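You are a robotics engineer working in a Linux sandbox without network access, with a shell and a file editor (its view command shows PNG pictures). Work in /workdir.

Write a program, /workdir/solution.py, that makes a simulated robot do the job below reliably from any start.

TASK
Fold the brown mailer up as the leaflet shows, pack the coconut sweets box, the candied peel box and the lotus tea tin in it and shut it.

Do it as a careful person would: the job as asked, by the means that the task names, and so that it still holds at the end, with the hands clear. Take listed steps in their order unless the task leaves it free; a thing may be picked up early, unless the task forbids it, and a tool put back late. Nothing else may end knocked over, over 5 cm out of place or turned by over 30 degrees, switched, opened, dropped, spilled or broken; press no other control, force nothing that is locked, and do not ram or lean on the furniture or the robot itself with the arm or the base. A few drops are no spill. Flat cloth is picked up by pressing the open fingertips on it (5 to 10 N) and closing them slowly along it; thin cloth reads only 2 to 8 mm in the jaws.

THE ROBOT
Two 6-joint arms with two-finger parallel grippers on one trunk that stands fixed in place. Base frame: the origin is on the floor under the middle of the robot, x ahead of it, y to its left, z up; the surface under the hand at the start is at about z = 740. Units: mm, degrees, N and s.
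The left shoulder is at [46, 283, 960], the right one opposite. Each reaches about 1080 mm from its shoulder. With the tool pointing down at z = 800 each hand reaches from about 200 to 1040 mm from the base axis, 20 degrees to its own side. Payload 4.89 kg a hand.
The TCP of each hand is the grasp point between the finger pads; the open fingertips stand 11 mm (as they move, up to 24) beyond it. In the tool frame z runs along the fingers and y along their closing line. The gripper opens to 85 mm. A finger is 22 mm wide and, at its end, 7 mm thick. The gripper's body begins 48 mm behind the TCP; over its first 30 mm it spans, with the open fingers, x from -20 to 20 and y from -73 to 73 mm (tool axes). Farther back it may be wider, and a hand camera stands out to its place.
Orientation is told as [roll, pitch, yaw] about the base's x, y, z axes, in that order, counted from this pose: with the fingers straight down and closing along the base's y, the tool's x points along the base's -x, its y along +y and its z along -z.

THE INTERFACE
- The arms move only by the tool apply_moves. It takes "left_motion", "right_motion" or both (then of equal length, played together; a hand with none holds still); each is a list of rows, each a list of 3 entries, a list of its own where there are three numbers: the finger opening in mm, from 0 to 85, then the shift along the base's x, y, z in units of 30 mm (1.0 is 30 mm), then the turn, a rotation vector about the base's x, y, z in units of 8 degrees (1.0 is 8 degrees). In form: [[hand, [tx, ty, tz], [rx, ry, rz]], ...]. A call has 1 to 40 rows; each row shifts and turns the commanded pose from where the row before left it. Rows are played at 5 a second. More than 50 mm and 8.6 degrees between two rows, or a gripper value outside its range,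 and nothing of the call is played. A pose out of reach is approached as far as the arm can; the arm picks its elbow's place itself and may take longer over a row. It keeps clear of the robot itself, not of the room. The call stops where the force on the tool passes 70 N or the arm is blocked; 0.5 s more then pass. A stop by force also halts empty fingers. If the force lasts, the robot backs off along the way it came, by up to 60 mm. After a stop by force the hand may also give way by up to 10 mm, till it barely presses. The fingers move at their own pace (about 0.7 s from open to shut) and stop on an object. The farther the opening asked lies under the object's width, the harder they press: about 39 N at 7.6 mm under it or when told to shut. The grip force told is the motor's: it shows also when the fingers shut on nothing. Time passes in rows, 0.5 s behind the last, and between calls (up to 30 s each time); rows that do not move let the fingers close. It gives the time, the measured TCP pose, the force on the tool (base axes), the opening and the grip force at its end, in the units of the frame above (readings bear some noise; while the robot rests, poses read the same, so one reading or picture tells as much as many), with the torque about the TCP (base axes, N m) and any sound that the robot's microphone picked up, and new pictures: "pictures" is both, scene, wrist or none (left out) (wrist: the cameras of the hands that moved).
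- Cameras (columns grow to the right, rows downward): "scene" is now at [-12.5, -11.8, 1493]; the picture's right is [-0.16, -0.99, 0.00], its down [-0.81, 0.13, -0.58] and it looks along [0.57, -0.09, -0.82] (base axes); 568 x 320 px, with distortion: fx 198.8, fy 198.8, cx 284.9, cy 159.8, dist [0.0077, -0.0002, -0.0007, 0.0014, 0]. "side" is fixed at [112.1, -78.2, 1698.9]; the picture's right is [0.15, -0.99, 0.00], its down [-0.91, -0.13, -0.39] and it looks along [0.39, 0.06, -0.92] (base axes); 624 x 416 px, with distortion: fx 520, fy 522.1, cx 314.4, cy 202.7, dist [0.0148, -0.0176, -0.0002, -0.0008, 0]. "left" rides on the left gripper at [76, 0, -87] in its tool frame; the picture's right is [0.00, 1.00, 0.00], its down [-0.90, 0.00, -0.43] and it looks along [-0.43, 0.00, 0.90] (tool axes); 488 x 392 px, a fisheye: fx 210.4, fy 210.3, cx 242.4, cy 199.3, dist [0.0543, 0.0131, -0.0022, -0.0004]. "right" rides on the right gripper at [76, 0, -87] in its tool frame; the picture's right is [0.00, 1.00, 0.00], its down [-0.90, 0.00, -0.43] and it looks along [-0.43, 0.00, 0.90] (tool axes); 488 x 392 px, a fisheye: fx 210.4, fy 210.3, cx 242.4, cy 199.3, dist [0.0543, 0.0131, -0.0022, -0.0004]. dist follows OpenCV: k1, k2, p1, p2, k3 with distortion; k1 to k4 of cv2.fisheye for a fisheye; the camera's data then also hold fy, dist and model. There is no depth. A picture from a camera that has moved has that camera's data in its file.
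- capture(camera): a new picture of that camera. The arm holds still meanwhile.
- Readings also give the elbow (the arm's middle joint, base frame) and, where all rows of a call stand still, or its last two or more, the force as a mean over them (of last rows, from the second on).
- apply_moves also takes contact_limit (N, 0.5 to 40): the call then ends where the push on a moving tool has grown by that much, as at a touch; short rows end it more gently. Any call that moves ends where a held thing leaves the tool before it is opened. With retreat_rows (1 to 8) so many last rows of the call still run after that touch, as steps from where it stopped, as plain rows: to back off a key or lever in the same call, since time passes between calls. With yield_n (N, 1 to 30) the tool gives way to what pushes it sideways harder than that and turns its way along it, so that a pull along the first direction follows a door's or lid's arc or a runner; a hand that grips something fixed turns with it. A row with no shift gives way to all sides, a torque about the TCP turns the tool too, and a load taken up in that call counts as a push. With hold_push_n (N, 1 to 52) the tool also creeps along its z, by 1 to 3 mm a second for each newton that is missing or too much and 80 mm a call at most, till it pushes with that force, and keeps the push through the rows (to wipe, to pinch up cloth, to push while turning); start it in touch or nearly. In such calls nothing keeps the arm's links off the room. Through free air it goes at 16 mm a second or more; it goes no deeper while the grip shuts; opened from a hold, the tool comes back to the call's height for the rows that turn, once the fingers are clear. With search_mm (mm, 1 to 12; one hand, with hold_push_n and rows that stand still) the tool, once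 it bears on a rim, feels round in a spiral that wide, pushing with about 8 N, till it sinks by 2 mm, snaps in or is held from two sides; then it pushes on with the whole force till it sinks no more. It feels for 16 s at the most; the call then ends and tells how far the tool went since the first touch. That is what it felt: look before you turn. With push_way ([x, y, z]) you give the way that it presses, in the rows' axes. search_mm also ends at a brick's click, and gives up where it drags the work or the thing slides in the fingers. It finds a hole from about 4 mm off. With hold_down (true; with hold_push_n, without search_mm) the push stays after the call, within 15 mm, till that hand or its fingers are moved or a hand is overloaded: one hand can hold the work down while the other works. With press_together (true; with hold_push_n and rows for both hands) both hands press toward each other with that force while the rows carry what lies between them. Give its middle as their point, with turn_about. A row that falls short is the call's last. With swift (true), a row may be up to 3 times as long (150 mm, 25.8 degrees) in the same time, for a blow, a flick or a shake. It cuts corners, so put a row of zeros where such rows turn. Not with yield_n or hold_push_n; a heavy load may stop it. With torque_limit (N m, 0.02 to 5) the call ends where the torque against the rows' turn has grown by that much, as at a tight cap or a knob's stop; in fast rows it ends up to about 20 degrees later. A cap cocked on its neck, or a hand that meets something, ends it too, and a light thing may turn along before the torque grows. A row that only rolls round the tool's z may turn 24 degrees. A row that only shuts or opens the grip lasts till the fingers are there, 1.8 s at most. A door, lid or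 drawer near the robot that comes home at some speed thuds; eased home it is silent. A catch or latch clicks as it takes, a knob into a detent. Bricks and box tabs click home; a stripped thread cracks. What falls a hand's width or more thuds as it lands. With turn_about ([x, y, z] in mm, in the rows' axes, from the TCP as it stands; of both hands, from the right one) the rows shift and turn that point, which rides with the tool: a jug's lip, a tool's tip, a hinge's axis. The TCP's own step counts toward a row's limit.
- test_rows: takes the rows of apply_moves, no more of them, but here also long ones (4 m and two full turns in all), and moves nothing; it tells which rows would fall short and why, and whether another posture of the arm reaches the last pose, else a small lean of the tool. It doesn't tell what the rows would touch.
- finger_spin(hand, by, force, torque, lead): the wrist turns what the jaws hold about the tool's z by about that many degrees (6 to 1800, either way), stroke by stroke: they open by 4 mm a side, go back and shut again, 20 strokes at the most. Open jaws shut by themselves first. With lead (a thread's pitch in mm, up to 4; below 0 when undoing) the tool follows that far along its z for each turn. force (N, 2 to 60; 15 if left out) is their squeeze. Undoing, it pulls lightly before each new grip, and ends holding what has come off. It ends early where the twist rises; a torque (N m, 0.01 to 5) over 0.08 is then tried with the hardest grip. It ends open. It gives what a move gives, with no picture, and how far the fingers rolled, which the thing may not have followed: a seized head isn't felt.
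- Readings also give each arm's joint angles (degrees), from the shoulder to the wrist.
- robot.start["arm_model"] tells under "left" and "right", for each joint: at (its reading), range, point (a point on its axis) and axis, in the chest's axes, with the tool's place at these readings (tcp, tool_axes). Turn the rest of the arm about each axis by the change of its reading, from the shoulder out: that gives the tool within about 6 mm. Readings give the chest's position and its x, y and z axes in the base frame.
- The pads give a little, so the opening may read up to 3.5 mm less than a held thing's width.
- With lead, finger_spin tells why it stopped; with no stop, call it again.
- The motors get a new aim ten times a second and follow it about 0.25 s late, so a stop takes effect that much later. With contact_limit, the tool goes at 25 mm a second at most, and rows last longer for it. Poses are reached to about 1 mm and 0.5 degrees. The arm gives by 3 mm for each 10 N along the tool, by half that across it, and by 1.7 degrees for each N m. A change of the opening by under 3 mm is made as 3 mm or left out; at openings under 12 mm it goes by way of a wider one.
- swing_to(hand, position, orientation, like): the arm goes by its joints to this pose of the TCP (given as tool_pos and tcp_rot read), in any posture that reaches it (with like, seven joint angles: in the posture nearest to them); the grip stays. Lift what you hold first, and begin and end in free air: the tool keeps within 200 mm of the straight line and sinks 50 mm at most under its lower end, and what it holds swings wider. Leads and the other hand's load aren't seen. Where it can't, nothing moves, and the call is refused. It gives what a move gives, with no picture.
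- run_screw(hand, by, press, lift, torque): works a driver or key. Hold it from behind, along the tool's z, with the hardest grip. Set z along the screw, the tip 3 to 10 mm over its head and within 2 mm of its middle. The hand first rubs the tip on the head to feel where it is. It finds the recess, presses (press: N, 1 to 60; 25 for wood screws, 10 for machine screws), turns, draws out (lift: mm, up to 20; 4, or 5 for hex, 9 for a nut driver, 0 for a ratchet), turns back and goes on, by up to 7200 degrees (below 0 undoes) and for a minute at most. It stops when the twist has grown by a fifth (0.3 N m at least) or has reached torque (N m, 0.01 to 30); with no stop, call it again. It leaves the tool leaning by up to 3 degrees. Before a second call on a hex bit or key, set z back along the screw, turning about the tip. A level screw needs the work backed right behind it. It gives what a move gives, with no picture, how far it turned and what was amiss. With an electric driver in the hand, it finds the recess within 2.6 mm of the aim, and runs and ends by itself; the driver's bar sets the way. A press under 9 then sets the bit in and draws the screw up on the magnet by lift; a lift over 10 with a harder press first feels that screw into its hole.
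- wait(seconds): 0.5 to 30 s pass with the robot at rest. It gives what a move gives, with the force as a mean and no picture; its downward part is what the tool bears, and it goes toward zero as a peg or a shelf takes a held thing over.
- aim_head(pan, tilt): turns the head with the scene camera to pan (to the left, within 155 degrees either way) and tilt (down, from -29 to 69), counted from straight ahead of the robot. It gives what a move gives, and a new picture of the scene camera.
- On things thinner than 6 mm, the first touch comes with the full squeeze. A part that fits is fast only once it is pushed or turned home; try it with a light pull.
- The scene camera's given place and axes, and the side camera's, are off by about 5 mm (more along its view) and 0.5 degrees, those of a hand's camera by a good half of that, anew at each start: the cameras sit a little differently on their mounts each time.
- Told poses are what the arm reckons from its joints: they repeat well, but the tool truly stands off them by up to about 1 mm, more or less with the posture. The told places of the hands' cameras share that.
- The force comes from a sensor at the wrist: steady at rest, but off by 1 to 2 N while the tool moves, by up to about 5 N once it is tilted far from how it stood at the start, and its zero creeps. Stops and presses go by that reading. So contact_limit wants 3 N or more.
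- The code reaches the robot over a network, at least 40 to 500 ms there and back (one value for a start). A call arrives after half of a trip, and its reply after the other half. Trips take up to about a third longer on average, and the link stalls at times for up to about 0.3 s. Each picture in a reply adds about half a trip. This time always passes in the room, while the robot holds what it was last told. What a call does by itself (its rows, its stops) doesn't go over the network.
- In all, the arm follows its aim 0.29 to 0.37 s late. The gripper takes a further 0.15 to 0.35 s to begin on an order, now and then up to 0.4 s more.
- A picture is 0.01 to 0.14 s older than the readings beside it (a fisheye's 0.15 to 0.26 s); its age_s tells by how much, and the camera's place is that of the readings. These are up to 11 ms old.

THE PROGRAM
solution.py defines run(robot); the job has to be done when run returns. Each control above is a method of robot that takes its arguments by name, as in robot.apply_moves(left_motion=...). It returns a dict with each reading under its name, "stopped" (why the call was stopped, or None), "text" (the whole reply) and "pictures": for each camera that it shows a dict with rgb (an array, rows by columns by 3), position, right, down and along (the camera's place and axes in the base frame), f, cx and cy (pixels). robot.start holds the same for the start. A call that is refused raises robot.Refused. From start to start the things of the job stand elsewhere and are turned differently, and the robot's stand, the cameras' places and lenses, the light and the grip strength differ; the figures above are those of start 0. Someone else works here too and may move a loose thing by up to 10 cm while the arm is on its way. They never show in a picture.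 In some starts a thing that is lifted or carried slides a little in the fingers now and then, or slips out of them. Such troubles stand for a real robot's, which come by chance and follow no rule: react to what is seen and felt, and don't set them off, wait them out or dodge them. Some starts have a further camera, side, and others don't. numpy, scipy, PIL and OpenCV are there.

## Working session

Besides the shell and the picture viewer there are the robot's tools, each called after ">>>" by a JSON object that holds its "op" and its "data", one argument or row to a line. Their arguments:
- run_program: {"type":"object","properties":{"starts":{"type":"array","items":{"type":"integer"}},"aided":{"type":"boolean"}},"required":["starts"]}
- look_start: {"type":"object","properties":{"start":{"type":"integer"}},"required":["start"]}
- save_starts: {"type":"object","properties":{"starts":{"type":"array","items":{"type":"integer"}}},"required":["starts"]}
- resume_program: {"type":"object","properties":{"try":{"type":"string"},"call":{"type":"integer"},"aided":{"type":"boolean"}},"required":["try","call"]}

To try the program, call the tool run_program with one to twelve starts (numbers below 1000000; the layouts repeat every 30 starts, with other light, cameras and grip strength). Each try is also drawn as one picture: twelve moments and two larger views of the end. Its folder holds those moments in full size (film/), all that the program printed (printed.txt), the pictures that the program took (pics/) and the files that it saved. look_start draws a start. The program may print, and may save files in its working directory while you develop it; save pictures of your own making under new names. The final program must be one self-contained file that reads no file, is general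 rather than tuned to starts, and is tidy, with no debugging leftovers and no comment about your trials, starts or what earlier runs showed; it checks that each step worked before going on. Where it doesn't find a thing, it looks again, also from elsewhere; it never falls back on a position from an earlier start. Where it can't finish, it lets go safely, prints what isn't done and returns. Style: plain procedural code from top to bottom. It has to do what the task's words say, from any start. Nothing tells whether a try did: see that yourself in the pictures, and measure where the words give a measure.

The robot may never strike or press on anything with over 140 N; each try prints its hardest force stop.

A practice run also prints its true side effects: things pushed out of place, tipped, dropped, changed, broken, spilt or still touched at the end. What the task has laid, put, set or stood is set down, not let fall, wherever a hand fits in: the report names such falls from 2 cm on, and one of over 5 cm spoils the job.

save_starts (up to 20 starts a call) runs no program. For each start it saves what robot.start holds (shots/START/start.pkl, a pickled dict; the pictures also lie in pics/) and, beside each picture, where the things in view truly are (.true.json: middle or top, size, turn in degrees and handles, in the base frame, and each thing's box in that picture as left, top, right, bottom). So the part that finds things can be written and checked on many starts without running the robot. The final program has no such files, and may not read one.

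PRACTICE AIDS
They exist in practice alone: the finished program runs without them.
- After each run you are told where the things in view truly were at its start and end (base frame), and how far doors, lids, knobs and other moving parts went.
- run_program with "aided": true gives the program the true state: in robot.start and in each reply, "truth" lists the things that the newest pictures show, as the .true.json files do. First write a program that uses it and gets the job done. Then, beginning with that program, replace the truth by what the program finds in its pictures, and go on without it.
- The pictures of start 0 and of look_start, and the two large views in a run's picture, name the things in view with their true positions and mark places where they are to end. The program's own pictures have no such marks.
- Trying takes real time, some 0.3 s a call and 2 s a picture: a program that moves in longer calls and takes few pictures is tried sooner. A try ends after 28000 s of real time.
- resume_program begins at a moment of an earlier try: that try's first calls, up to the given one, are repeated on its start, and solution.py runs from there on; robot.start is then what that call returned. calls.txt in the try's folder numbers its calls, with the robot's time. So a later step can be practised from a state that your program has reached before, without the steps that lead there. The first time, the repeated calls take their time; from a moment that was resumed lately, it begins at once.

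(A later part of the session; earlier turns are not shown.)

```bash
cd /workdir && cat src/p2_vision.py
```

```text
# ---------------------------------------------------------------- the mailer and the goods

CARD = 2.8
# panel: parent, the u or v of its hinge in the flat blank, the way that it folds, its outline
MIDDLE_PANELS = {
    'front': ('base', -49, -1, [(-49, 89.5), (-102.3, 89.5)]),
    'back': ('base', 49, 1, [(49, 89.5), (101, 89.5)]),
    'lid': ('back', 101, 1, [(101, 82), (196.5, 82)]),
    'tuck': ('lid', 196.5, 1, [(196.5, 77), (226, 77), (239, 71), (244, 57)])}
SIDE_PANELS = {
    'front ear': ('front', 89.5, [(-52, 89.5), (-52, 134.5), (-85, 134.5), (-99.5, 110), (-100.5, 89.5)]),
    'back ear': ('back', 89.5, [(52, 89.5), (52, 134.5), (84, 134.5), (99, 110), (100, 89.5)]),
    'wing': ('lid', 82, [(104, 82), (109, 99), (122, 112), (145, 126), (176, 126), (190, 82)]),
    'outer': ('base', 93, [(-50.5, 93), (50.5, 93), (50.5, 146.5), (-50.5, 146.5)]),
    'top': ('outer', 146.5, [(-47, 146.5), (47, 146.5), (47, 153.5), (-47, 153.5)]),
    'inner': ('top', 153.5, [(-46.5, 153.5), (46.5, 153.5), (44.5, 205), (-44.5, 205)])}

TIN, COCONUT, CANDIED = 'lotus tea tin', 'coconut sweets box', 'candied peel box'
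WORK_PLACE = (10, 410), (-350, 330)      # depth behind the table's edge, and left of its middle
LEAFLET = 383, 235                       # the depth at which its stand begins, and half its width
GOODS = {TIN: (44, 44, 24), COCONUT: (70, 36, 22), CANDIED: (66, 36, 20)}      # length, width, height


def list_panels():
    """name: (parent, a point of the hinge, its axis, points round the panel's outline)."""
    def outline(corners):
        corners = np.array(corners, float)
        sides = [np.linspace(a, b, 1 + int(np.linalg.norm(b - a) / 5), endpoint=False)
                 for a, b in zip(corners, np.roll(corners, -1, 0))]
        return np.pad(np.vstack(sides), ((0, 0), (0, 1)))

    panels = {'base': (None, None, None, outline([(-49, 93), (49, 93), (49, -93), (-49, -93)]))}
    for name, (parent, u, way, half) in MIDDLE_PANELS.items():
        panels[name] = (parent, np.array([u, 0, CARD / 2]), np.array([0, -way, 0]),
                        outline(half + [(a, -b) for a, b in half[::-1]]))
    for side in HAND:
        for name, (parent, v, corners) in SIDE_PANELS.items():
            panels[name, side] = (parent if parent in panels else (parent, side), np.array([0, v * side, CARD / 2]),
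                                  np.array([side, 0, 0]), outline([(a, b * side) for a, b in corners]))
    return panels


PANELS = list_panels()


def mailer_faces(frame, folds):
    """The outlines of both faces of every panel, in the base frame."""
    placed, faces = {'base': (np.eye(3), np.zeros(3))}, []
    for name, (parent, hinge, axis, outline) in PANELS.items():
        if parent:
            R, shift = placed[parent]
            fold = cv2.Rodrigues(axis * np.radians(folds.get(name, 0)))[0]
            placed[name] = R @ fold, shift + R @ (hinge - fold @ hinge)
        R, shift = placed[name]
        faces += [(outline + [0, 0, z]) @ R.T + shift for z in (0, CARD)]
    return np.split(to_base(np.vstack(faces), frame), np.cumsum([len(f) for f in faces[:-1]]))


# ---------------------------------------------------------------- pictures

def project(picture, points, mount=None):
    """Where points show in a hand camera's picture. mount: how that camera is off (mm, degrees)."""
    mount = S.mount[picture.side] if mount is None else mount
    seen = ((points - picture.position) @ picture.axes - mount[:3]) @ cv2.Rodrigues(np.radians(mount[3:]))[0]
    radius = np.hypot(seen[..., 0], seen[..., 1]) + 1e-9
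    angle = np.arctan2(radius, seen[..., 2])
    bent = angle * np.polyval([*picture.dist[::-1], 1], angle ** 2)
    return seen[..., :2] * (bent / radius)[..., None] * picture.focus + picture.centre


def sample(image, pixels):
    """The image at these pixels; NaN outside it."""
    return cv2.remap(image, pixels.astype(np.float32), None, cv2.INTER_LINEAR, borderValue=(np.nan,) * 3)


def grid(frame, us, vs, z):
    return to_base(np.stack(np.broadcast_arrays(us[:, None], vs[None, :], z), -1), frame)


def take_picture(side):
    """A hand camera's picture, with its warmth (log red/blue) and lightness against the table's."""
    raw = S.robot.capture(camera=HAND[side])['pictures'][HAND[side]]
    picture = SimpleNamespace(side=side, position=np.array(raw['position']), dist=np.array(raw['dist']),
                              axes=np.column_stack([raw['right'], raw['down'], raw['along']]),
                              focus=np.array([raw['f'], raw['fy']]), centre=np.array([raw['cx'], raw['cy']]) - 0.5)
    rgb = cv2.GaussianBlur(raw['rgb'].astype(np.float32), (0, 0), 0.6) + 2
    warmth, light = np.log(rgb[..., 0] / rgb[..., 2]), np.log(rgb[..., 1])
    top = project(picture, grid(S.table, np.arange(20., 380, 6), np.arange(-330., 320, 6), 0))
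    warmths, lights = sample(warmth, top), sample(light, top)
    lit = lights > np.nanpercentile(lights, 90) - 1.2
    bare = lit & (np.abs(warmths - np.percentile(warmths[lit], 25)) < 0.08)
    table_warmth, table_light = np.median(warmths[bare]), np.median(lights[bare])
    picture.warmth, picture.light = warmth - table_warmth, light - table_light
    picture.brown = (rgb[..., 0] - rgb[..., 2] * np.exp(table_warmth + 0.24)) / np.exp(table_light)
    rows, columns = np.indices(light.shape)
    off_lens = np.hypot(columns - raw['cx'], rows - raw['cy']) > 1.08 * raw['f']
    black = (picture.light < -1.1) & (np.abs(picture.warmth) < 0.35)
    fingers = cv2.dilate(black.astype(np.uint8), np.ones((5, 5))) > 0
    picture.hidden = np.where(off_lens | fingers, np.float32(np.nan), np.float32(0))
    return picture


def seen_from_above(pictures, shade, points):
    """The mean of shade(warmth, light) at these points over the pictures that show them; else NaN."""
    views = []
    for picture in pictures:
        pixels = project(picture, points)
        warmth, light = (np.nan_to_num(sample(image, pixels)) for image in (picture.warmth, picture.light))
        views.append(shade(warmth, light) + sample(picture.hidden, pixels))
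    count = np.isfinite(views).sum(0)
    return np.where(count, np.nansum(views, 0) / np.maximum(count, 1), np.nan).astype(np.float32)


def best_match(image, stencil, turns):
    """Where (row, column, turn, score) an image answers best to stencil(turn); NaN counts as 0."""
    image, best = np.nan_to_num(image), (0, 0, 0, -np.inf)
    for turn in turns:
        score = cv2.filter2D(image, -1, stencil(turn).astype(np.float32), borderType=cv2.BORDER_CONSTANT)
        if score.max() > best[3]:
            best = (*np.unravel_index(score.argmax(), score.shape), turn, score.max())
    return best


def contrast_stencil(inside, around):
    return inside / inside.sum() - around / around.sum()


# ---------------------------------------------------------------- finding the mailer

Fit = namedtuple('Fit', 'frame folds mounts share')


def outline_errors(picture, faces, mount, reach):
    """Compare the model's outline with the picture's edges between card and anything else.

    Gives the model points whose edge was found, their outward normals, the edges' pixels,
    and how many points lie on the visible outline at all.
    """
    pixels = [project(picture, face, mount) for face in faces]
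    mask = np.zeros(picture.light.shape, np.float32)
    for under, upper in zip(pixels[::2], pixels[1::2]):
        for face in (under, (under + upper) / 2, upper):
            cv2.fillPoly(mask, [np.round(face * 16).astype(np.int32)], 1, shift=4)
    along = np.vstack([np.roll(face, -1, 0) - np.roll(face, 1, 0) for face in pixels])
    normal = along[:, ::-1] * [1, -1] / (np.linalg.norm(along, axis=1)[:, None] + 1e-9)
    pixels = np.vstack(pixels)
    ends = sample(mask, pixels[:, None] + normal[:, None] * np.array([-3, -1.2, 1.2, 3])[:, None])
    normal[ends[:, 0] < ends[:, 3]] *= -1
    rim = (ends.sum(1) > 1.5) & (np.minimum(ends[:, :2].max(1), ends[:, 2:].max(1)) < 0.2)
    rim = np.flatnonzero(rim & np.isfinite(sample(picture.hidden, pixels[:, None])[:, 0]))
    if not len(rim):
        return rim, normal[rim], pixels[rim], 0
    steps = np.arange(-reach - 2, reach + 2.1, 0.5)
    brown = sample(picture.brown + picture.hidden, pixels[rim, None] + normal[rim, None] * steps[:, None])
    drop = brown[:, 2:-6] - brown[:, 6:-2]
    drop = np.where((brown[:, :-8] > 0.03) & (brown[:, 8:] < 0) & (drop > 0.08), drop, 0)
    peak = (drop * (1 - 0.5 * np.abs(steps[4:-4]) / reach)).argmax(1)
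    weight = drop ** 2 * (np.abs(np.arange(drop.shape[1]) - peak[:, None]) <= 3)
    found = weight.sum(1) > 0
    offset = (weight @ steps[4:-4])[found] / weight.sum(1)[found]
    index = rim[found]
    return index, normal[index], pixels[index] + normal[index] * offset[:, None], len(rim)


def outline_match(pictures, frame, folds, mounts):
    """How many points of the model's outline lie on an edge in the pictures, and how many show."""
    faces, on_edge, visible = mailer_faces(frame, folds), 0, 0
    for picture in pictures:
        index, _, pixels, count = outline_errors(picture, faces, mounts[picture.side], 3)
        miss = np.linalg.norm(project(picture, np.vstack(faces)[index], mounts[picture.side]) - pixels, axis=1)
        on_edge, visible = on_edge + np.clip(2 - miss, 0, 1).sum(), visible + count
    return on_edge, visible


def fit_mailer(pictures, frame, start, loose, calibrate=False):
    """Fit the mailer's place, the loose folds ({name: spread}) and perhaps the cameras' mounts."""
    def unpack(values):
        mounts = dict(zip(HAND, values[-12:].reshape(2, 6))) if calibrate else S.mount
        return Frame(*values[:3]), {**start, **dict(zip(loose, values[3:]))}, mounts

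    def misses(values, edges):
        frame, folds, mounts = unpack(values)
        points = np.vstack(mailer_faces(frame, folds))
        return np.concatenate([((project(p, points[index], mounts[p.side]) - pixels) * normal).sum(1)
                               for p, (index, normal, pixels, _) in zip(pictures, edges)])

    guess = np.array([*frame, *(start.get(name, 0) for name in loose), *[0] * 12 * calibrate], float)
    spread = np.array([20, 20, 8, *loose.values(), *[2.5, 2.5, 2.5, 0.25, 0.25, 0.25] * 2 * calibrate], float)
    values = guess.copy()
    for reach in (14, 14, 10, 7, 5, 3, 3):
        frame, folds, mounts = unpack(values)
        faces = mailer_faces(frame, folds)
        edges = [outline_errors(p, faces, mounts[p.side], reach) for p in pictures]
        miss = misses(values, edges)
        slope = np.column_stack([(misses(values + 0.1 * e, edges) - miss) / 0.1 for e in np.eye(len(values))])
        change = np.zeros(len(values))
        for _ in range(4):
            weight = 0.3 / (1 + ((miss + slope @ change) / (reach / 3)) ** 2) ** 2
            change = -np.linalg.solve(slope.T * weight @ slope + np.diag(spread ** -2),
                                      slope.T * weight @ miss + (values - guess) / spread ** 2)
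        values += change
    on_edge, visible = outline_match(pictures, *unpack(values))
    return Fit(*unpack(values), on_edge / max(100, visible))


def find_blank(pictures):
    """The flat blank, anywhere on the table."""
    us, vs = np.arange(-100., 480, 4), np.arange(-420., 420, 4)
    card = seen_from_above(pictures[-2:], lambda warmth, _: (warmth > 0.26) & (warmth < 1),
                           grid(S.table, us, vs, CARD))

    def stencil(turn):
        inside = np.zeros((141, 141), np.uint8)
        for face in mailer_faces(Frame(0, 0, turn), {}):
            cv2.fillPoly(inside, [np.round(face[:, 1::-1] / 4 + 70).astype(np.int32)], 1)
        return contrast_stencil(inside, cv2.dilate(inside, np.ones((13, 13))) - inside)

    row, column, turn, _ = best_match(card, stencil, range(-48, 49, 4))
    rough = on_table(us[row], vs[column])._replace(turn=S.table.turn + turn)
    return fit_mailer(pictures, rough, {}, {}, calibrate=True)


def search_around(pictures, folds):
    """The place, around the last known one, where the mailer's shape covers the most card."""
    cards = [np.nan_to_num(np.sign(p.brown) + p.hidden)[::3, ::3] for p in pictures]
    faces = [face[::2] for face in mailer_faces(Frame(0, 0, 0), folds)[1::2]]
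    points, ends = np.vstack(faces) - [0, 0, TABLE_Z], np.cumsum([len(face) for face in faces[:-1]])

    def covered(frame):
        total = 0
        for picture, card in zip(pictures, cards):
            shape = np.zeros(card.shape, np.uint8)
            for face in np.split(np.round(project(picture, to_base(points, frame)) / 3).astype(np.int32), ends):
                cv2.fillPoly(shape, [face], 1)
            total += card[shape > 0].sum()
        return total

    best = S.frame
    for step, turn, count in ((25, 15, 6), (9, 5, 2), (3, 2, 2)):
        shifts, turns = step * np.arange(-count, count + 1), turn * np.arange(-2, 3)
        around = [Frame(best.x + dx, best.y + dy, best.turn + dt) for dx in shifts for dy in shifts for dt in turns]
        best = max(around, key=covered)
    return best


def find_mailer(pictures, states):
    """The mailer's fit, and that one of these states of its folds which the pictures bear out best."""
    def fit_with(frame, state):
        folds = {**S.folds, **state}
        loose = {name: 6 for name in ('back', 'front') if 10 < folds.get(name, 0) < 90}
        if folds.get('back', 0) > 10:
            loose.update({'lid': 6, 'tuck': 10, ('wing', LEFT): 12, ('wing', RIGHT): 12})
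        return fit_mailer(pictures, frame, folds, loose)

    def settle(fit):
        def evidence(state):
            on_edge, visible = outline_match(pictures, fit.frame, {**fit.folds, **state}, S.mount)
            return 2 * on_edge - visible
        state = max(states, key=evidence)
        return fit_with(fit.frame, state), state

    found = [settle(fit_with(S.frame, {}))]
    if found[0][0].share < 0.7:
        for state in states[::max(len(states) - 1, 1)]:      # the first and the last
            found.append(settle(fit_with(search_around(pictures, {**S.folds, **state}), state)))
    return max(found, key=lambda result: result[0].share)


def find_table_edge(pictures):
    """The front edge: the first straight step in colour on the way from the blank to the robot."""
    us, vs = np.arange(-260., -40), np.arange(-260., 260, 4)
    best = None
    for turn in np.arange(-4, 4.1, 0.25):
        frame = S.frame._replace(turn=turn)
        points, steps = grid(frame, us, vs, 0), []
        for picture in pictures:
            if to_frame(picture.position, frame)[0] > -40:
                pixels = project(picture, points)
                bare = picture.hidden + np.where(picture.warmth > 0.24, np.float32(np.nan), np.float32(0))
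                colour = np.dstack([sample(picture.light + bare, pixels), 4 * sample(picture.warmth, pixels)])
                steps.append(np.minimum(np.linalg.norm(colour[4:] - colour[:-4], axis=2), 0.4))
        steps = np.hstack(steps)
        strength = np.nansum(steps, 1) / np.maximum(np.isfinite(steps).sum(1), steps.shape[1] / 3)
        row = strength.argmax()
        if best is None or strength[row] > best[0]:
            near = np.maximum(strength - 0.6 * strength[row], 0) * (np.abs(np.arange(len(strength)) - row) < 6)
            best = strength[row], Frame(*to_base((near @ us[2:-2] / near.sum(), 0, 0), frame)[:2], turn)
    return best[1]


def find_housings(pictures):
    """The blue caps of the tall filter housings to the right, as points in the base frame."""
    us, vs = np.arange(0., 420, 3), np.arange(-620., -150, 3)
    blue = seen_from_above(pictures, lambda warmth, _: warmth < -0.7, grid(S.table, us, vs, 124))
    ahead, left = (np.indices((25, 25)) - 12) * 3
    radius = np.hypot(ahead, left)
    stencil, caps = contrast_stencil(radius < 27, (abs(radius - 33) < 4) & (left < 6)), []
    for _ in range(3):
        row, column, _, score = best_match(blue, lambda _: stencil, [0])
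        if score > 0.35:
            caps.append(to_base((us[row], vs[column], 124), S.table))
        cv2.circle(blue, (int(column), int(row)), 18, 0, -1)
    return caps


# ---------------------------------------------------------------- finding the goods

def find_good(name, pictures, frame, us, vs, packed=False):
    """Where this good's top face shows best within the ranges us, vs of the frame, and how well."""
    length, width, height = GOODS[name]

    def colour(warmth, light):
        if name == CANDIED:
            return np.clip((warmth + 0.6 * np.minimum(light, 0) - 0.72) / 0.25, 0, 1)      # shadows look warm too
        around = cv2.morphologyEx(light, cv2.MORPH_OPEN, np.ones((35, 35)))
        ground = -0.9 if packed else np.maximum(around + 0.1, 0.05)
        return np.clip((0.4 - warmth) / 0.12, 0, 1) * np.clip((light - ground) / 0.25, 0, 1)

    def stencil(turn, toward_camera):
        def outside(shift):
            local = (np.indices((73, 73)).transpose(1, 2, 0) * 1.5 - 54 - shift) @ rot('z', turn)[:2, :2]
            if name == TIN:
                return np.linalg.norm(local, axis=2) - 20.5
            return (np.abs(local) - [length / 2, width / 2]).max(2)
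        beyond = np.min([outside(toward_camera * k) for k in (0, 0.5, 1)], 0)
        return contrast_stencil(np.clip(0.5 - outside(0) / 1.5, 0, 1), np.clip(4.5 - abs(beyond - 6) / 1.5, 0, 1))

    us, vs, turns, sides = np.arange(*us, 1.5), np.arange(*vs, 1.5), range(0, 180, 10), np.zeros(2)
    for _ in range(2):
        points = grid(frame, us, vs, height + CARD * packed)
        depth, left, _ = np.moveaxis(to_frame(points, S.table), -1, 0)
        image = seen_from_above(pictures, colour, points) * ((depth < LEAFLET[0]) | (abs(left) > LEAFLET[1]))
        row, column, turn, score = best_match(image, lambda t: stencil(t, sides), [0] if name == TIN else turns)
        place = np.array([us[row], vs[column], height])
        ray = min((to_frame(p.position, frame) - place for p in pictures), key=np.linalg.norm)
        sides, turns = ray[:2] * height / (ray[2] + height), np.arange(turn - 10, turn + 11, 2)
        us, vs = us[max(row - 45, 0):row + 46], vs[max(column - 45, 0):column + 46]
    return Frame(*to_base(place, frame)[:2], frame.turn + turn), score


# ---------------------------------------------------------------- looking

# where a hand looks at the mailer from (u, v, z, lean back), clear of the raised lid
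FROM_THE_FRONT, FROM_THE_SIDE, FROM_HIGH_UP = (10, 160, 215, -10), (90, 195, 215, 0), (40, 130, 310, 0)


def look(*sides):
    wait(0.5)
    return [take_picture(s) for s in sides]


def outlook(side, view=FROM_THE_FRONT):
    u, v, z, back = view
    return tip((u, v * side, z), axes(back), gap=60, rows=3)


def stand_by(view=FROM_THE_FRONT):
    """Bring the free hands to their outlooks; gives their sides."""
    sides = [s for s in HAND if s != S.holder]
    move({s: [raised(s, 170), outlook(s, view)] for s in sides})
    return sides


def inspect(states=({},), view=FROM_THE_FRONT):
    """The free hands look at the mailer. Notes its place and which state it is in; gives its folds."""
    found = []
    for view in (view, FROM_HIGH_UP, FROM_THE_SIDE, view):
        found.append(find_mailer(look(*stand_by(view)), states))
        fit, state = max(found, key=lambda result: result[0].share)
        if fit.share > 0.78:
            break
    require(fit.share > 0.62, 'the mailer was not recognised')
    S.frame = fit.frame
    S.folds.update(state)
    return fit.folds


def look_over_table(depth, left):
    move({s: [raised(s, 250), tip(to_frame(to_base((depth, left * s, 260), S.table), S.frame), axes(), 85)]
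          for s in HAND})
    return look(*HAND)


def locate(name, pictures=()):
    """Find a good on the table; where these pictures leave a doubt, look from other sides too."""
    best, views = (None, 0), [(290, 200), (170, 230), (400, 150), (90, 120)]
    while best[1] < 0.8 and views:
        place, score = find_good(name, pictures or look_over_table(*views.pop(0)), S.table, *WORK_PLACE)
        if score > best[1] and (np.abs(to_frame((place.x, place.y, 0), S.frame)[:2]) > (50, 93)).any():
            best = place, score
        pictures = ()
    require(best[1] > 0.62, f'the {name} was not found')
    S.goods[name] = best[0]


def survey():
    """Find blank, table edge, housings and goods, and learn how the hand cameras sit."""
    for x in (640, 540, 740):
        move({s: [raised(s, 270), tip((x, 150 * s, 290), axes(), 85, rows=3)] for s in HAND})
        blank = find_blank(look(*HAND))
        if blank.share > 0.6:
            break
    require(blank.share > 0.6, 'the blank was not found')
    for _ in range(3):
        S.frame, pictures = blank.frame._replace(turn=0), []
        for u, v, z, yaw in ((150, 150, 270, 0), (60, 120, 240, -90), (60, 150, 240, 0)):
            move({s: tip((u, v * s, z), axes(yaw=yaw * s), 85) for s in HAND})
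            pictures += look(*HAND)
        blank = find_blank(pictures)
        if blank.share > 0.85:
            break
    require(blank.share > 0.6, 'the blank was not found')
    S.frame, S.mount = blank.frame, blank.mounts
    S.table = find_table_edge(pictures)
    S.housings = find_housings(pictures)
    if S.housings:
        S.table = on_table(0, np.median(to_frame(S.housings, S.table)[:, 1]) + 378)
    for name in GOODS:
        locate(name, pictures)
```

```bash
cd /workdir && cat src/p4_goods.py && cat dev/debug.py
```

```text
# ---------------------------------------------------------------- handling the goods

Grasp = namedtuple('Grasp', 'side place turn lean along width picture', defaults=(None,))
# the grip for packing (lean, shift along the good) and where the good is set down and pushed to
# (u, v, v), with v counted towards the tin's side
PACKING = {TIN: (20, 0, 20, 26, 51), COCONUT: (10, -8, 3, -30, -49), CANDIED: (10, -16, 3, 5, 5)}


def grasp_pose(grasp, place, turn, z, gap, rows=1):
    """The hand's pose with the grasped good's middle at this place and its underside at z."""
    heading = rot('z', turn - S.frame.turn)
    point = to_frame((place.x, place.y, TABLE_Z + z + 3.5 + 11 * abs(cos_sin(grasp.lean)[1])), S.frame)
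    pose = tip(point + heading @ [grasp.along, 0, 0], heading @ axes(-grasp.lean), grasp.width)
    return pose._replace(gap=gap, rows=rows)


def hand_points(pose):
    """Points on the outside of fingers, knuckles, body and camera, in the base frame."""
    half, reach = pose.gap / 2, finger_reach(pose.gap)
    profile = ((11, half, reach), (11, half + 8, reach), (8, half + 15, reach - 12), (11, half + 21, reach - 26),
               (14, half + 31, reach - 48), (18, 52 + half / 2, -50), (18, 66 + 0.4 * half, -68))
    fingers = [(x, y * s, z) for s in HAND for width, y, z in profile for x in (-width, 0, width)]
    body = [(x, y, z) for y in (-22, 22) for x, z in ((-56, -85), (-56, -120), (62, -94), (81, -85), (100, -113))]
    return to_base(np.array(fingers + body) @ pose.R.T + pose.p, S.frame)


def distance_to_block(points, frame, low, high):
    local = to_frame(points, frame)
    return np.linalg.norm(np.maximum(0, np.maximum(low - local, local - high)), axis=-1).min(-1)


def clearance(points, but):
    """How far these points stay from all that stands on the table, but for one good."""
    foot, half = LEAFLET
    blocks = [(S.table, (-100, 360, 0), (500, 600, 35)), (S.table, (-100, 440, 0), (500, 600, 120)),    # next table
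              (S.table, (foot, -half, 0), (600, half, 20)), (S.table, (foot + 37, -half, 0), (600, half, 90))]
    blocks += [(Frame(*cap[:2], S.table.turn), (-27, -29, 0), (27, 29, 136)) for cap in S.housings]
    for name, place in S.goods.items():
        if name != but and name not in S.packed:
            size = np.array(GOODS[name])
            blocks.append((place, size * [-0.5, -0.5, 0], size * [0.5, 0.5, 1]))
    if S.folds.get('back', 0) > 10:
        blocks += [(S.frame, (-52, -95, 0), (52, 95, 57)), (S.frame, (44, -128, 54), (58, 128, 143)),
                   (S.frame, (40, -84, 54), (62, 84, 200))]
    return np.min([distance_to_block(points, *block) for block in blocks], axis=0)


def roomiest(ways, name, grasp):
    """That one of these ways on which the hand with its good stays clearest of everything."""
    def tightness(way):
        stops = [{grasp.side: pose._replace(gap=grasp.width)} for pose in (here(grasp.side), *way)]
        poses = [row[grasp.side] for leg in zip(stops, stops[1:]) for row in subdivide(*leg, 15, 8)]
        return np.sum(np.maximum(0, 20 - clearance(np.array([hand_points(pose) for pose in poses]), name)) ** 3)
    return min(ways, key=tightness)


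def plan_grasp(name, packing):
    """The plainest grasp with room for the hand, and that room. For packing the grip is given."""
    place, (length, width, _) = S.goods[name], GOODS[name]
    side = LEFT if to_frame((place.x, place.y, 0), S.table)[1] > 0 else RIGHT
    if name == TIN:
        ways = [(turn, width) for turn in range(-135, 136, 15)]
    else:
        ways = [(wrap(place.turn + k), length if k % 180 else width) for k in range(0, 360, 180 if packing else 90)]
    grips = [PACKING[name][:2]] if packing else [(lean, 0) for lean in range(-36, 37, 12)]
    grasps = [Grasp(side, place, turn, lean, along, across)
              for turn, across in ways if abs(turn) <= 140 for lean, along in grips]
    rooms = [clearance(np.vstack([hand_points(grasp_pose(g, place, g.turn, z, min(g.width + 20, 85)))
                                  for z in (0, 20, 40)]), name) for g in grasps]
    awkward = [abs(g.turn) / 60 + abs(g.lean) / 12 + 4 * (g.width > width) for g in grasps]
    best = np.argmax(np.minimum(rooms, 14) + 4 * np.minimum(rooms, 4) - awkward)
    return grasps[best], rooms[best]


def apart(a, b):
    return np.hypot(a.x - b.x, a.y - b.y)


def box_is_at(name, place, picture):
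    """Whether the box's top, not the bare table, shows along its whole length at this place."""
    length, _, height = GOODS[name]
    strip = grid(place, np.arange(3 - length / 2, length / 2 - 2), np.arange(-8., 9), height)
    covered = seen_from_above([picture], lambda warmth, light: (warmth > 0.05) | (light > 0.25), strip)
    return np.mean(covered == 0) < 0.22


def pick_up(name, packing):
    """Look at the good from above, grasp it and lift it a little. Gives the grasp."""
    for _ in range(4):
        grasp, room = plan_grasp(name, packing)
        require(room > 1 + 2 * packing, f'the hand has no room at the {name}')
        side, opening = grasp.side, min(grasp.width + 20, 85)
        move({side: [raised(side, 170), grasp_pose(grasp, grasp.place, grasp.turn, 150, opening)]})
        place, score = find_good(name, look(side), grasp.place, (-70, 70), (-70, 70))
        require(score > 0.62, f'the {name} is no longer there')
        S.goods[name] = place
        turned = 0 if name == TIN else wrap(place.turn - grasp.place.turn, 180)
        if apart(place, grasp.place) < 6 and abs(turned) < 8:
            break
    grasp = grasp._replace(place=place, turn=grasp.turn + turned)
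    move({side: grasp_pose(grasp, place, grasp.turn, 32, opening)}, step=35)
    require(move({side: grasp_pose(grasp, place, grasp.turn, 0, opening)}, step=5, contact_limit=6),
            f'the fingers came down on the {name}')
    set_gap(side, 0)
    grasp = grasp._replace(picture=look(side)[0])
    if not holding(grasp) or (name != TIN and not box_is_at(name, place, grasp.picture)):
        set_gap(side, opening)
        raise Trouble(f'the {name} does not sit right in the jaws')
    carry(grasp, [grasp_pose(grasp, place, grasp.turn, 34, 0)], step=15)
    return grasp


def holding(grasp):
    return abs(reading(grasp.side, 'finger_gap') - grasp.width) < 6


def sits_as_grasped(name, grasp):
    """Whether the good's label still shows in the hand's picture where it did when the jaws shut."""
    length, _, height = GOODS[name]
    label = grid(grasp.place, np.arange(6 - length / 2, length / 2 - 6, 0.5), np.arange(-15, 15, 0.5), height)
    views = [sample(picture.light, project(grasp.picture, label)) for picture in (grasp.picture, *look(grasp.side))]
    before, now = (view - cv2.GaussianBlur(view, (0, 0), 3) for view in views)
    return cv2.matchTemplate(now, before[6:-6, 6:-6], cv2.TM_CCOEFF_NORMED).max() > 0.55


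def carry(grasp, way, step):
    require(move({grasp.side: way}, step=step, carrying=True) and holding(grasp), 'it slipped out of the fingers')


def lower(grasp, on_floor):
    """Lower the good till it bears on something. False if that is well above the floor."""
    for _ in range(3):
        move({grasp.side: shifted(on_floor, dz=-2)}, step=4, carrying=True, contact_limit=4)
        height = here(grasp.side).p[2] - on_floor.p[2]
        if height < 3 or not holding(grasp):
            return True
    return height < 14


def good_points(name, place):
    length, width, _ = GOODS[name]
    return to_base([(a * length / 2, b * width / 2, 10) for a in (-1, 0, 1) for b in (-1, 0, 1)], place)


def room_from_folding(name, place):
    """How far a good at this place stays from where blank, flaps and fingers will sweep."""
    size = np.array(GOODS[name]) / 2
    room = min(distance_to_block(good_points(name, place), S.table, *block) for block in (
        ((0, -240, 0), (185, 200, 30)), ((60, -195, 0), (185, 280, 30)), ((0, -188, 0), (350, 150, 30))))
    for share in np.linspace(0, 1, 5):
        blank = Frame(*(np.array(S.frame) * (1 - share) + np.array(on_table(*AT_EDGE)) * share))
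        room = min(room, distance_to_block(np.vstack(mailer_faces(blank, {})), place, -size, size))
    return room


def parking_place(name, grasp, turn):
    """A free place where this grasp can leave the good out of the way, ready to be taken for packing."""
    def merit(place):
        for_packing = Grasp(grasp.side, place, place.turn, *PACKING[name][:2], GOODS[name][1])
        hands = [hand_points(grasp_pose(g, place, angle, 0, min(g.width + 20, 85)))
                 for g, angle in ((grasp, turn), (for_packing, place.turn))]
        room = clearance(np.vstack([*hands, good_points(name, place)]), name)
        if S.folds.get('back', 0) < 10 and room > 0:
            room = min(room, room_from_folding(name, place))
        return min(room, 18) - apart(place, S.goods[name]) / 40

    lefts = (200, 230, 260) if grasp.side == LEFT else (-211, -228, -245, -262, -279)
    return max((on_table(depth, left) for depth in range(173, 361, 17) for left in lefts), key=merit)


def move_aside(name):
    """Lay a good, lengthwise to the robot, where it is out of the way and easy to take."""
    grasp = pick_up(name, packing=False)
    turn = S.table.turn + (0 if grasp.width == GOODS[name][1] else np.copysign(90, grasp.turn))
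    turn = grasp.turn if name == TIN and abs(grasp.turn) < 30 else turn
    goal = parking_place(name, grasp, turn)
    depth = to_frame((grasp.place.x, grasp.place.y, 0), S.table)[0]
    ways = [[grasp_pose(grasp, on_table(min(depth, behind), lane * grasp.side), angle, 34, 0)
             for angle in (grasp.turn, turned)] + [grasp_pose(grasp, goal, turn, 34, 0)]
            for lane in (235, 210, 185, 260) for behind in (330, 370, 250) for turned in (grasp.turn, turn)]
    carry(grasp, roomiest(ways, name, grasp), step=25)
    require(lower(grasp, grasp_pose(grasp, goal, turn, 0, 0)), 'the place aside is not free')
    set_gap(grasp.side, min(grasp.width + 16, 85))
    move({grasp.side: raised(grasp.side, 170)})
    S.goods[name] = goal


def clear_work_place():
    for name in GOODS:
        if room_from_folding(name, S.goods[name]) < 8:
            move_aside(name)


def work_place_is_clear():
    pictures = look_over_table(290, 200)
    for name in GOODS:
        locate(name, pictures)
    inspect()
    return all(room_from_folding(name, place) > 4 for name, place in S.goods.items())


def in_the_way():
    """The packed goods that leave too little room for the last one."""
    return [name for name, (_, v) in S.packed.items()
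            if CANDIED not in S.packed and v / (PACKING[name][4] * S.tin_side) < 0.9]


def nudge(side, name, u, v):
    """Push a good along the mailer's floor towards its side wall with the shut fingers."""
    goal = PACKING[name][4] * S.tin_side
    way, R = np.sign(goal - v), axes(-PACKING[name][0])
    reach = way * (GOODS[name][1] / 2 + 7.5)
    start = v - reach - 8 * way
    move({side: [tip((u - 10, start, 85), R), tip((u, start, 62), R, rows=3), tip((u, start, 34), R)]}, step=20)
    if move({side: tip((u, start, 15), R)}, step=5, contact_limit=5):
        move({side: [tip((u, goal - reach, 15), R), tip((u, goal - reach - 6 * way, 15), R)]}, step=6)
    move({side: [shifted(here(side), dz=50), tip((u - 20, start, 95), R)]}, step=25)
    move({side: tip((-30, 150 * side, 110), axes(-10), 60)})


def pack(name):
    """Take a good from the table and lay it in its place in the mailer."""
    stand_by()
    place_for_packing()
    for other in in_the_way():
        nudge(S.tin_side, other, *S.packed[other])
    if name in S.packed:
        return
    if plan_grasp(name, packing=True)[1] < 5:
        grasp, room = plan_grasp(name, packing=False)
        if room < 3:      # it lies right beside the mailer
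            place_for_packing(aside=-60 * grasp.side)
        move_aside(name)
        stand_by()
        place_for_packing()
    grasp = pick_up(name, packing=True)
    if name == TIN:
        S.tin_side = grasp.side
    side, u, (v, final_v) = grasp.side, PACKING[name][2], np.multiply(PACKING[name][3:], S.tin_side)

    def at(u, v, z, turn=0, gap=0):
        return grasp_pose(grasp, Frame(*to_base((u, v, 0), S.frame)[:2], 0), S.frame.turn + turn, z, gap)

    abreast = np.minimum(to_frame((grasp.place.x, grasp.place.y, 0), S.frame)[0], (200, 250, 140, -20))
    ways = [[at(first, lane * side, 40, grasp.turn - S.frame.turn), at(turned, lane * side, 40),
             at(-20, lane * side, 40), at(-15, 160 * side, 40)]
            for lane in (240, 220, 200, 260) for first in abreast for turned in (-20, first)]
    to_the_wall = roomiest(ways, name, grasp)
    over_the_wall = [at(-15, 135 * side, 92), at(u - 6, v, 92), at(u, v, 61)]      # room for a good that sags
    carry(grasp, to_the_wall, step=22)
    require(sits_as_grasped(name, grasp), 'it has slid in the fingers')
    carry(grasp, over_the_wall, step=22)
    seen, _ = find_mailer(look(-side), [{}])
    if seen.share > 0.42 and not stands_at(seen.frame, 8, 8, 8, 5):      # it has been moved meanwhile
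        carry(grasp, over_the_wall[::-1], step=22)
        S.frame = seen.frame
        carry(grasp, over_the_wall, step=22)
    if not lower(grasp, at(u, v, CARD)):
        back = (to_the_wall + over_the_wall)[::-1]
        carry(grasp, back + [grasp_pose(grasp, grasp.place, grasp.turn, 34, 0)], step=22)
        raise Trouble('its place in the mailer is not free')
    set_gap(side, grasp.width + 7)
    move({side: [at(u, v, 56, gap=grasp.width + 7), at(u - 12, v, 82, gap=grasp.width + 7)]}, step=25)
    if final_v != v:
        return nudge(side, name, u, v)
    move({side: tip((-30, 150 * side, 110), axes(-10), 60)})


def is_packed(name):
    """Whether the good lies in the mailer and there is room for the next; else it is found again."""
    inspect()
    S.packed.pop(name, None)
    windows = {good: np.clip((v - 55, v + 56), -87, 88) for good, (_, v) in S.packed.items()}
    for side in HAND:
        move({side: tip((45, 0, 235), axes(), 60)})
        pictures = look(side)
        move({side: outlook(side)})
        for good, vs in {**windows, name: (-87, 88)}.items():
            place, score = find_good(good, pictures, S.frame, (-50, 51), vs, packed=True)
            if score > 0.61:
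                S.packed[good] = to_frame((place.x, place.y, 0), S.frame)[:2]
        if name in S.packed:
            if name == TIN:
                S.tin_side = LEFT if S.packed[TIN][1] > 0 else RIGHT
            return not in_the_way()
    locate(name)
    return False


# ======================= development only
import sys, pickle, base64, traceback, inspect as _I
_D = SimpleNamespace(calls=0, truth={}, pics=0, rec=[], last={}, lid=None)
_KEY = {'front': 'FW', 'back': 'BW', 'lid': 'L', 'tuck': 'TF', 'front ear': 'FE', 'back ear': 'BE', 'wing': 'LW', 'outer': 'OW', 'top': 'WT', 'inner': 'IW'}
def _short(n): return _KEY[n] if isinstance(n, str) else 'RL'[n[1] > 0] + _KEY[n[0]]
def _where():
    skip = ('move', 'call', '_where', 'run', 'set_gap', 'wait', 'look', 'take_picture', '<listcomp>', 'carry', 'carry_out', 'g')
    out = []; f = sys._getframe()
    while f:
        if f.f_globals is globals() and f.f_code.co_name not in skip and f.f_code.co_name[0] != '_': out.append(f'{f.f_code.co_name}:{f.f_lineno}')
        f = f.f_back
    return '<'.join(out[:2])
def _angles(names=None):
    A = {''.join(w[0] for w in n.split()[2:]).upper(): t['now'] for n, t in _D.truth.items() if 'now' in t and 'mailer' in n}
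    return {k: v for k, v in A.items() if not names or k in names}
def _tframe():
    t = _D.truth.get('brown mailer')
    return Frame(t['centre'][0], t['centre'][1], wrap(t['yaw'] + 90)) if t else None
def _state():
    t = _tframe(); s = ' '.join(f'{k}={v:.0f}' for k, v in sorted(_angles().items()) if abs(v) > 2.5)
    if t: s += f' box{np.round(to_frame((t.x, t.y, 0), S.frame)[:2]).astype(int).tolist()},{t.turn - S.frame.turn:.0f}'
    k = _D.truth.get('brown mailer tuck flap')
    if k and 744 < k['centre'][2] < 840 and S.folds.get('back', 0) < 10: s += f" tz{k['centre'][2] - 740:.0f}"
    return s.replace(', ', ',')
class _Proxy:
    def __init__(s, robot): s.robot = robot; s.start = robot.start; s.Refused = robot.Refused
    def __getattr__(s, name):
        def call(**k):
            r = getattr(s.robot, name)(**k); _D.calls += 1
            if r.get('truth'): _D.truth = {t['name']: t for t in r['truth']}
            for n, t in _D.truth.items():
                if n in GOODS or n == 'brown mailer':
                    c = np.array(t['centre']); o = _D.last.get(n); _D.last[n] = c
                    far = min(np.linalg.norm(c - r[h + '_tool_pos']) for h in ('left', 'right')) if 'left_tool_pos' in r else 999
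                    if o is not None and np.linalg.norm(c - o) > 25 and 'slide_to' not in _where() and 'hold_at' not in _where() and 'nudge' not in _where() and (n == 'brown mailer' or far > 45):
                        print('    0 MOVED', _D.calls, _where(), n[:7], np.round(c - o).tolist(), 'tilt', t.get('tilt'))
            if name == 'capture': _D.pics += 1; return r
            if 'L' in _angles(): _D.lid = (_angles()['L'], _angles().get('TF'))
            F = {h[0]: np.round(np.array(r[h + '_contact_force']) @ rot('z', S.frame.turn)).astype(int).tolist() for h in ('left', 'right')}
            notes = [l[:110] for l in r['text'].split('\n') if 'heard' in l or 'out of reach' in l]
            if r['stopped']: notes.append('STOP ' + r['stopped'][:75])
            line = f"{_D.calls} t{r['t']:.0f} {_where()} {F} g{r['left_finger_gap']},{r['right_finger_gap']} {_state()} {' '.join(notes)}".replace(', ', ',').replace("'", '')
            _D.full.write(line + '\n')
            dull = all('heard: click' in n or ('left the tool' in n and 'pack' not in line and 'pick' not in line and 'aside' not in line) or ('changed by as much' in n and ('lower' in line or 'shut_lid' in line)) for n in notes)
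            if not dull or max(np.linalg.norm(f) for f in F.values()) > 38: print('   ', line)
            return r
        return call
def _dump(): return pickle.dumps({k: _plain(v) for k, v in vars(S).items() if k not in ('robot', 'reply')})
def _plain(v):
    if isinstance(v, Frame): return ('F', *map(float, v))
    if isinstance(v, Pose): return ('P', *v)
    if isinstance(v, dict): return {k: _plain(x) for k, x in v.items()}
    return v
def _rich(v):
    if isinstance(v, tuple) and v and isinstance(v[0], str) and v[0] in 'FP': return (Frame if v[0] == 'F' else Pose)(*v[1:])
    if isinstance(v, dict): return {k: _rich(x) for k, x in v.items()}
    return v
_fm, _fg = find_mailer, find_good
def find_mailer(pictures, states):
    before, pre = S.frame, _dump()
    fit, state = _fm(pictures, states)
    t, A = _tframe(), _angles(); d = to_frame((fit.frame.x, fit.frame.y, 0), before)
    _D.rec.append(dict(kind='mailer', pics=list(range(_D.pics - len(pictures), _D.pics)), state=pre, states=list(states), truth=_D.truth, where=_where()))
    seen = ' '.join(f"{_short(n)}={fit.folds[n]:.0f}/{A.get(_short(n), np.nan):.0f}" for n in state)
    print(f"  look {_D.calls} {_I.stack(0)[2].function} sh{fit.share:.2f} moved({d[0]:.1f},{d[1]:.1f},{fit.frame.turn - before.turn:.1f})"
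          + (f" err({fit.frame.x - t.x:.1f},{fit.frame.y - t.y:.1f},{fit.frame.turn - t.turn:.1f})" if t else '') + ' ' + seen.replace('/nan', ''))
    return fit, state
def find_good(name, pictures, frame, us, vs, packed=False, **k):
    r, score = _fg(name, pictures, frame, us, vs, packed, **k); t = _D.truth.get(name)
    _D.rec.append(dict(kind='good', name=name, pics=list(range(_D.pics - len(pictures), _D.pics)), state=_dump(), truth=_D.truth, args=(tuple(frame), us, vs, packed)))
    s = f"  {name[:4]} {_D.calls} {_I.stack(0)[1].function} sc{score:.2f} at{np.round(to_frame((r.x, r.y, 0), S.frame if packed else S.table)[:2]).astype(int).tolist()},{wrap(r.turn, 180):.0f}"
    if t: s += f" err({r.x - t['centre'][0]:.1f},{r.y - t['centre'][1]:.1f},{0 if name == TIN else wrap(r.turn - t['yaw'], 180):.0f}) z{t['centre'][2] - 740:.0f} tilt{t.get('tilt')}"
    if t and (score < 0.62 or np.hypot(r.x - t['centre'][0], r.y - t['centre'][1]) > 7): s += ' MISSED'
    print(s.replace(', ', ','))
    return r, score
_bia = box_is_at
def box_is_at(name, place, pictures):
    ok = _bia(name, place, pictures); t = _D.truth.get(name)
    off = np.round(to_frame(t['centre'], place)[:2]).tolist() if t else None
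    print(f'  jaws {_D.calls} {name[:4]} {ok} true off {off}' + ('' if ok and (not t or abs(off[0]) < 8) else ' MISSED'))
    return ok
_mt = cv2.matchTemplate
def _matched(*a):
    r = _mt(*a); f = sys._getframe(1).f_locals; t = _D.truth.get(f['name'])
    print(f"  label {_D.calls} {f['name'][:4]} {r.max():.2f} at{[int(i) - 6 for i in np.unravel_index(r.argmax(), r.shape)]}" + (f" low{740 + 40 + GOODS[f['name']][2] / 2 - t['centre'][2]:.0f} tilt{t.get('tilt')}" if t else '') + (' MISSED' if r.max() < 0.75 else ''))
    return r
cv2.matchTemplate = _matched
def _counted(f):
    def g(*a):
        ok = f(*a)
        if not ok: print('RETRY', f.__name__, a, _D.calls, _state())
        return ok
    return g
def run(robot):
    sys.stdout = open('log.txt', 'w', buffering=1); _D.full = open('full.txt', 'w', buffering=1)
    try:
        begin(_Proxy(robot)); first = 0
        if _RESUME:
            first, _D.calls, blob = _RESUME
            vars(S).update({k: _rich(v) for k, v in pickle.loads(base64.b64decode(blob)).items()})
        for i, step in list(enumerate([('survey', survey, lambda: True)] + STEPS))[first:_LAST + 1]:
            print(f'STAGE {i} {step[0]} call {_D.calls} t={S.reply.get("t")}')
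            open(f'state{i}.txt', 'w').write(repr((i, _D.calls, base64.b64encode(_dump()).decode())))
            if i: carry_out(step[0], step[1], _counted(step[2]), *step[3:])
            else:
                survey(); print('  table', np.round(S.table, 1).tolist(), 'blank', np.round(S.frame, 1).tolist(), len(S.housings))
        print('DONE', _state(), 'LID', _D.lid, 't', S.reply['t'])
    except Exception as e:
        print('FAILED', _state()); print(''.join(traceback.format_exc().splitlines(True)[-7:]))
        if isinstance(e, Trouble): let_go()
    pickle.dump(_D.rec, open('rec.pkl', 'wb'))
    sys.stdout.close(); sys.stdout = sys.__stdout__
```

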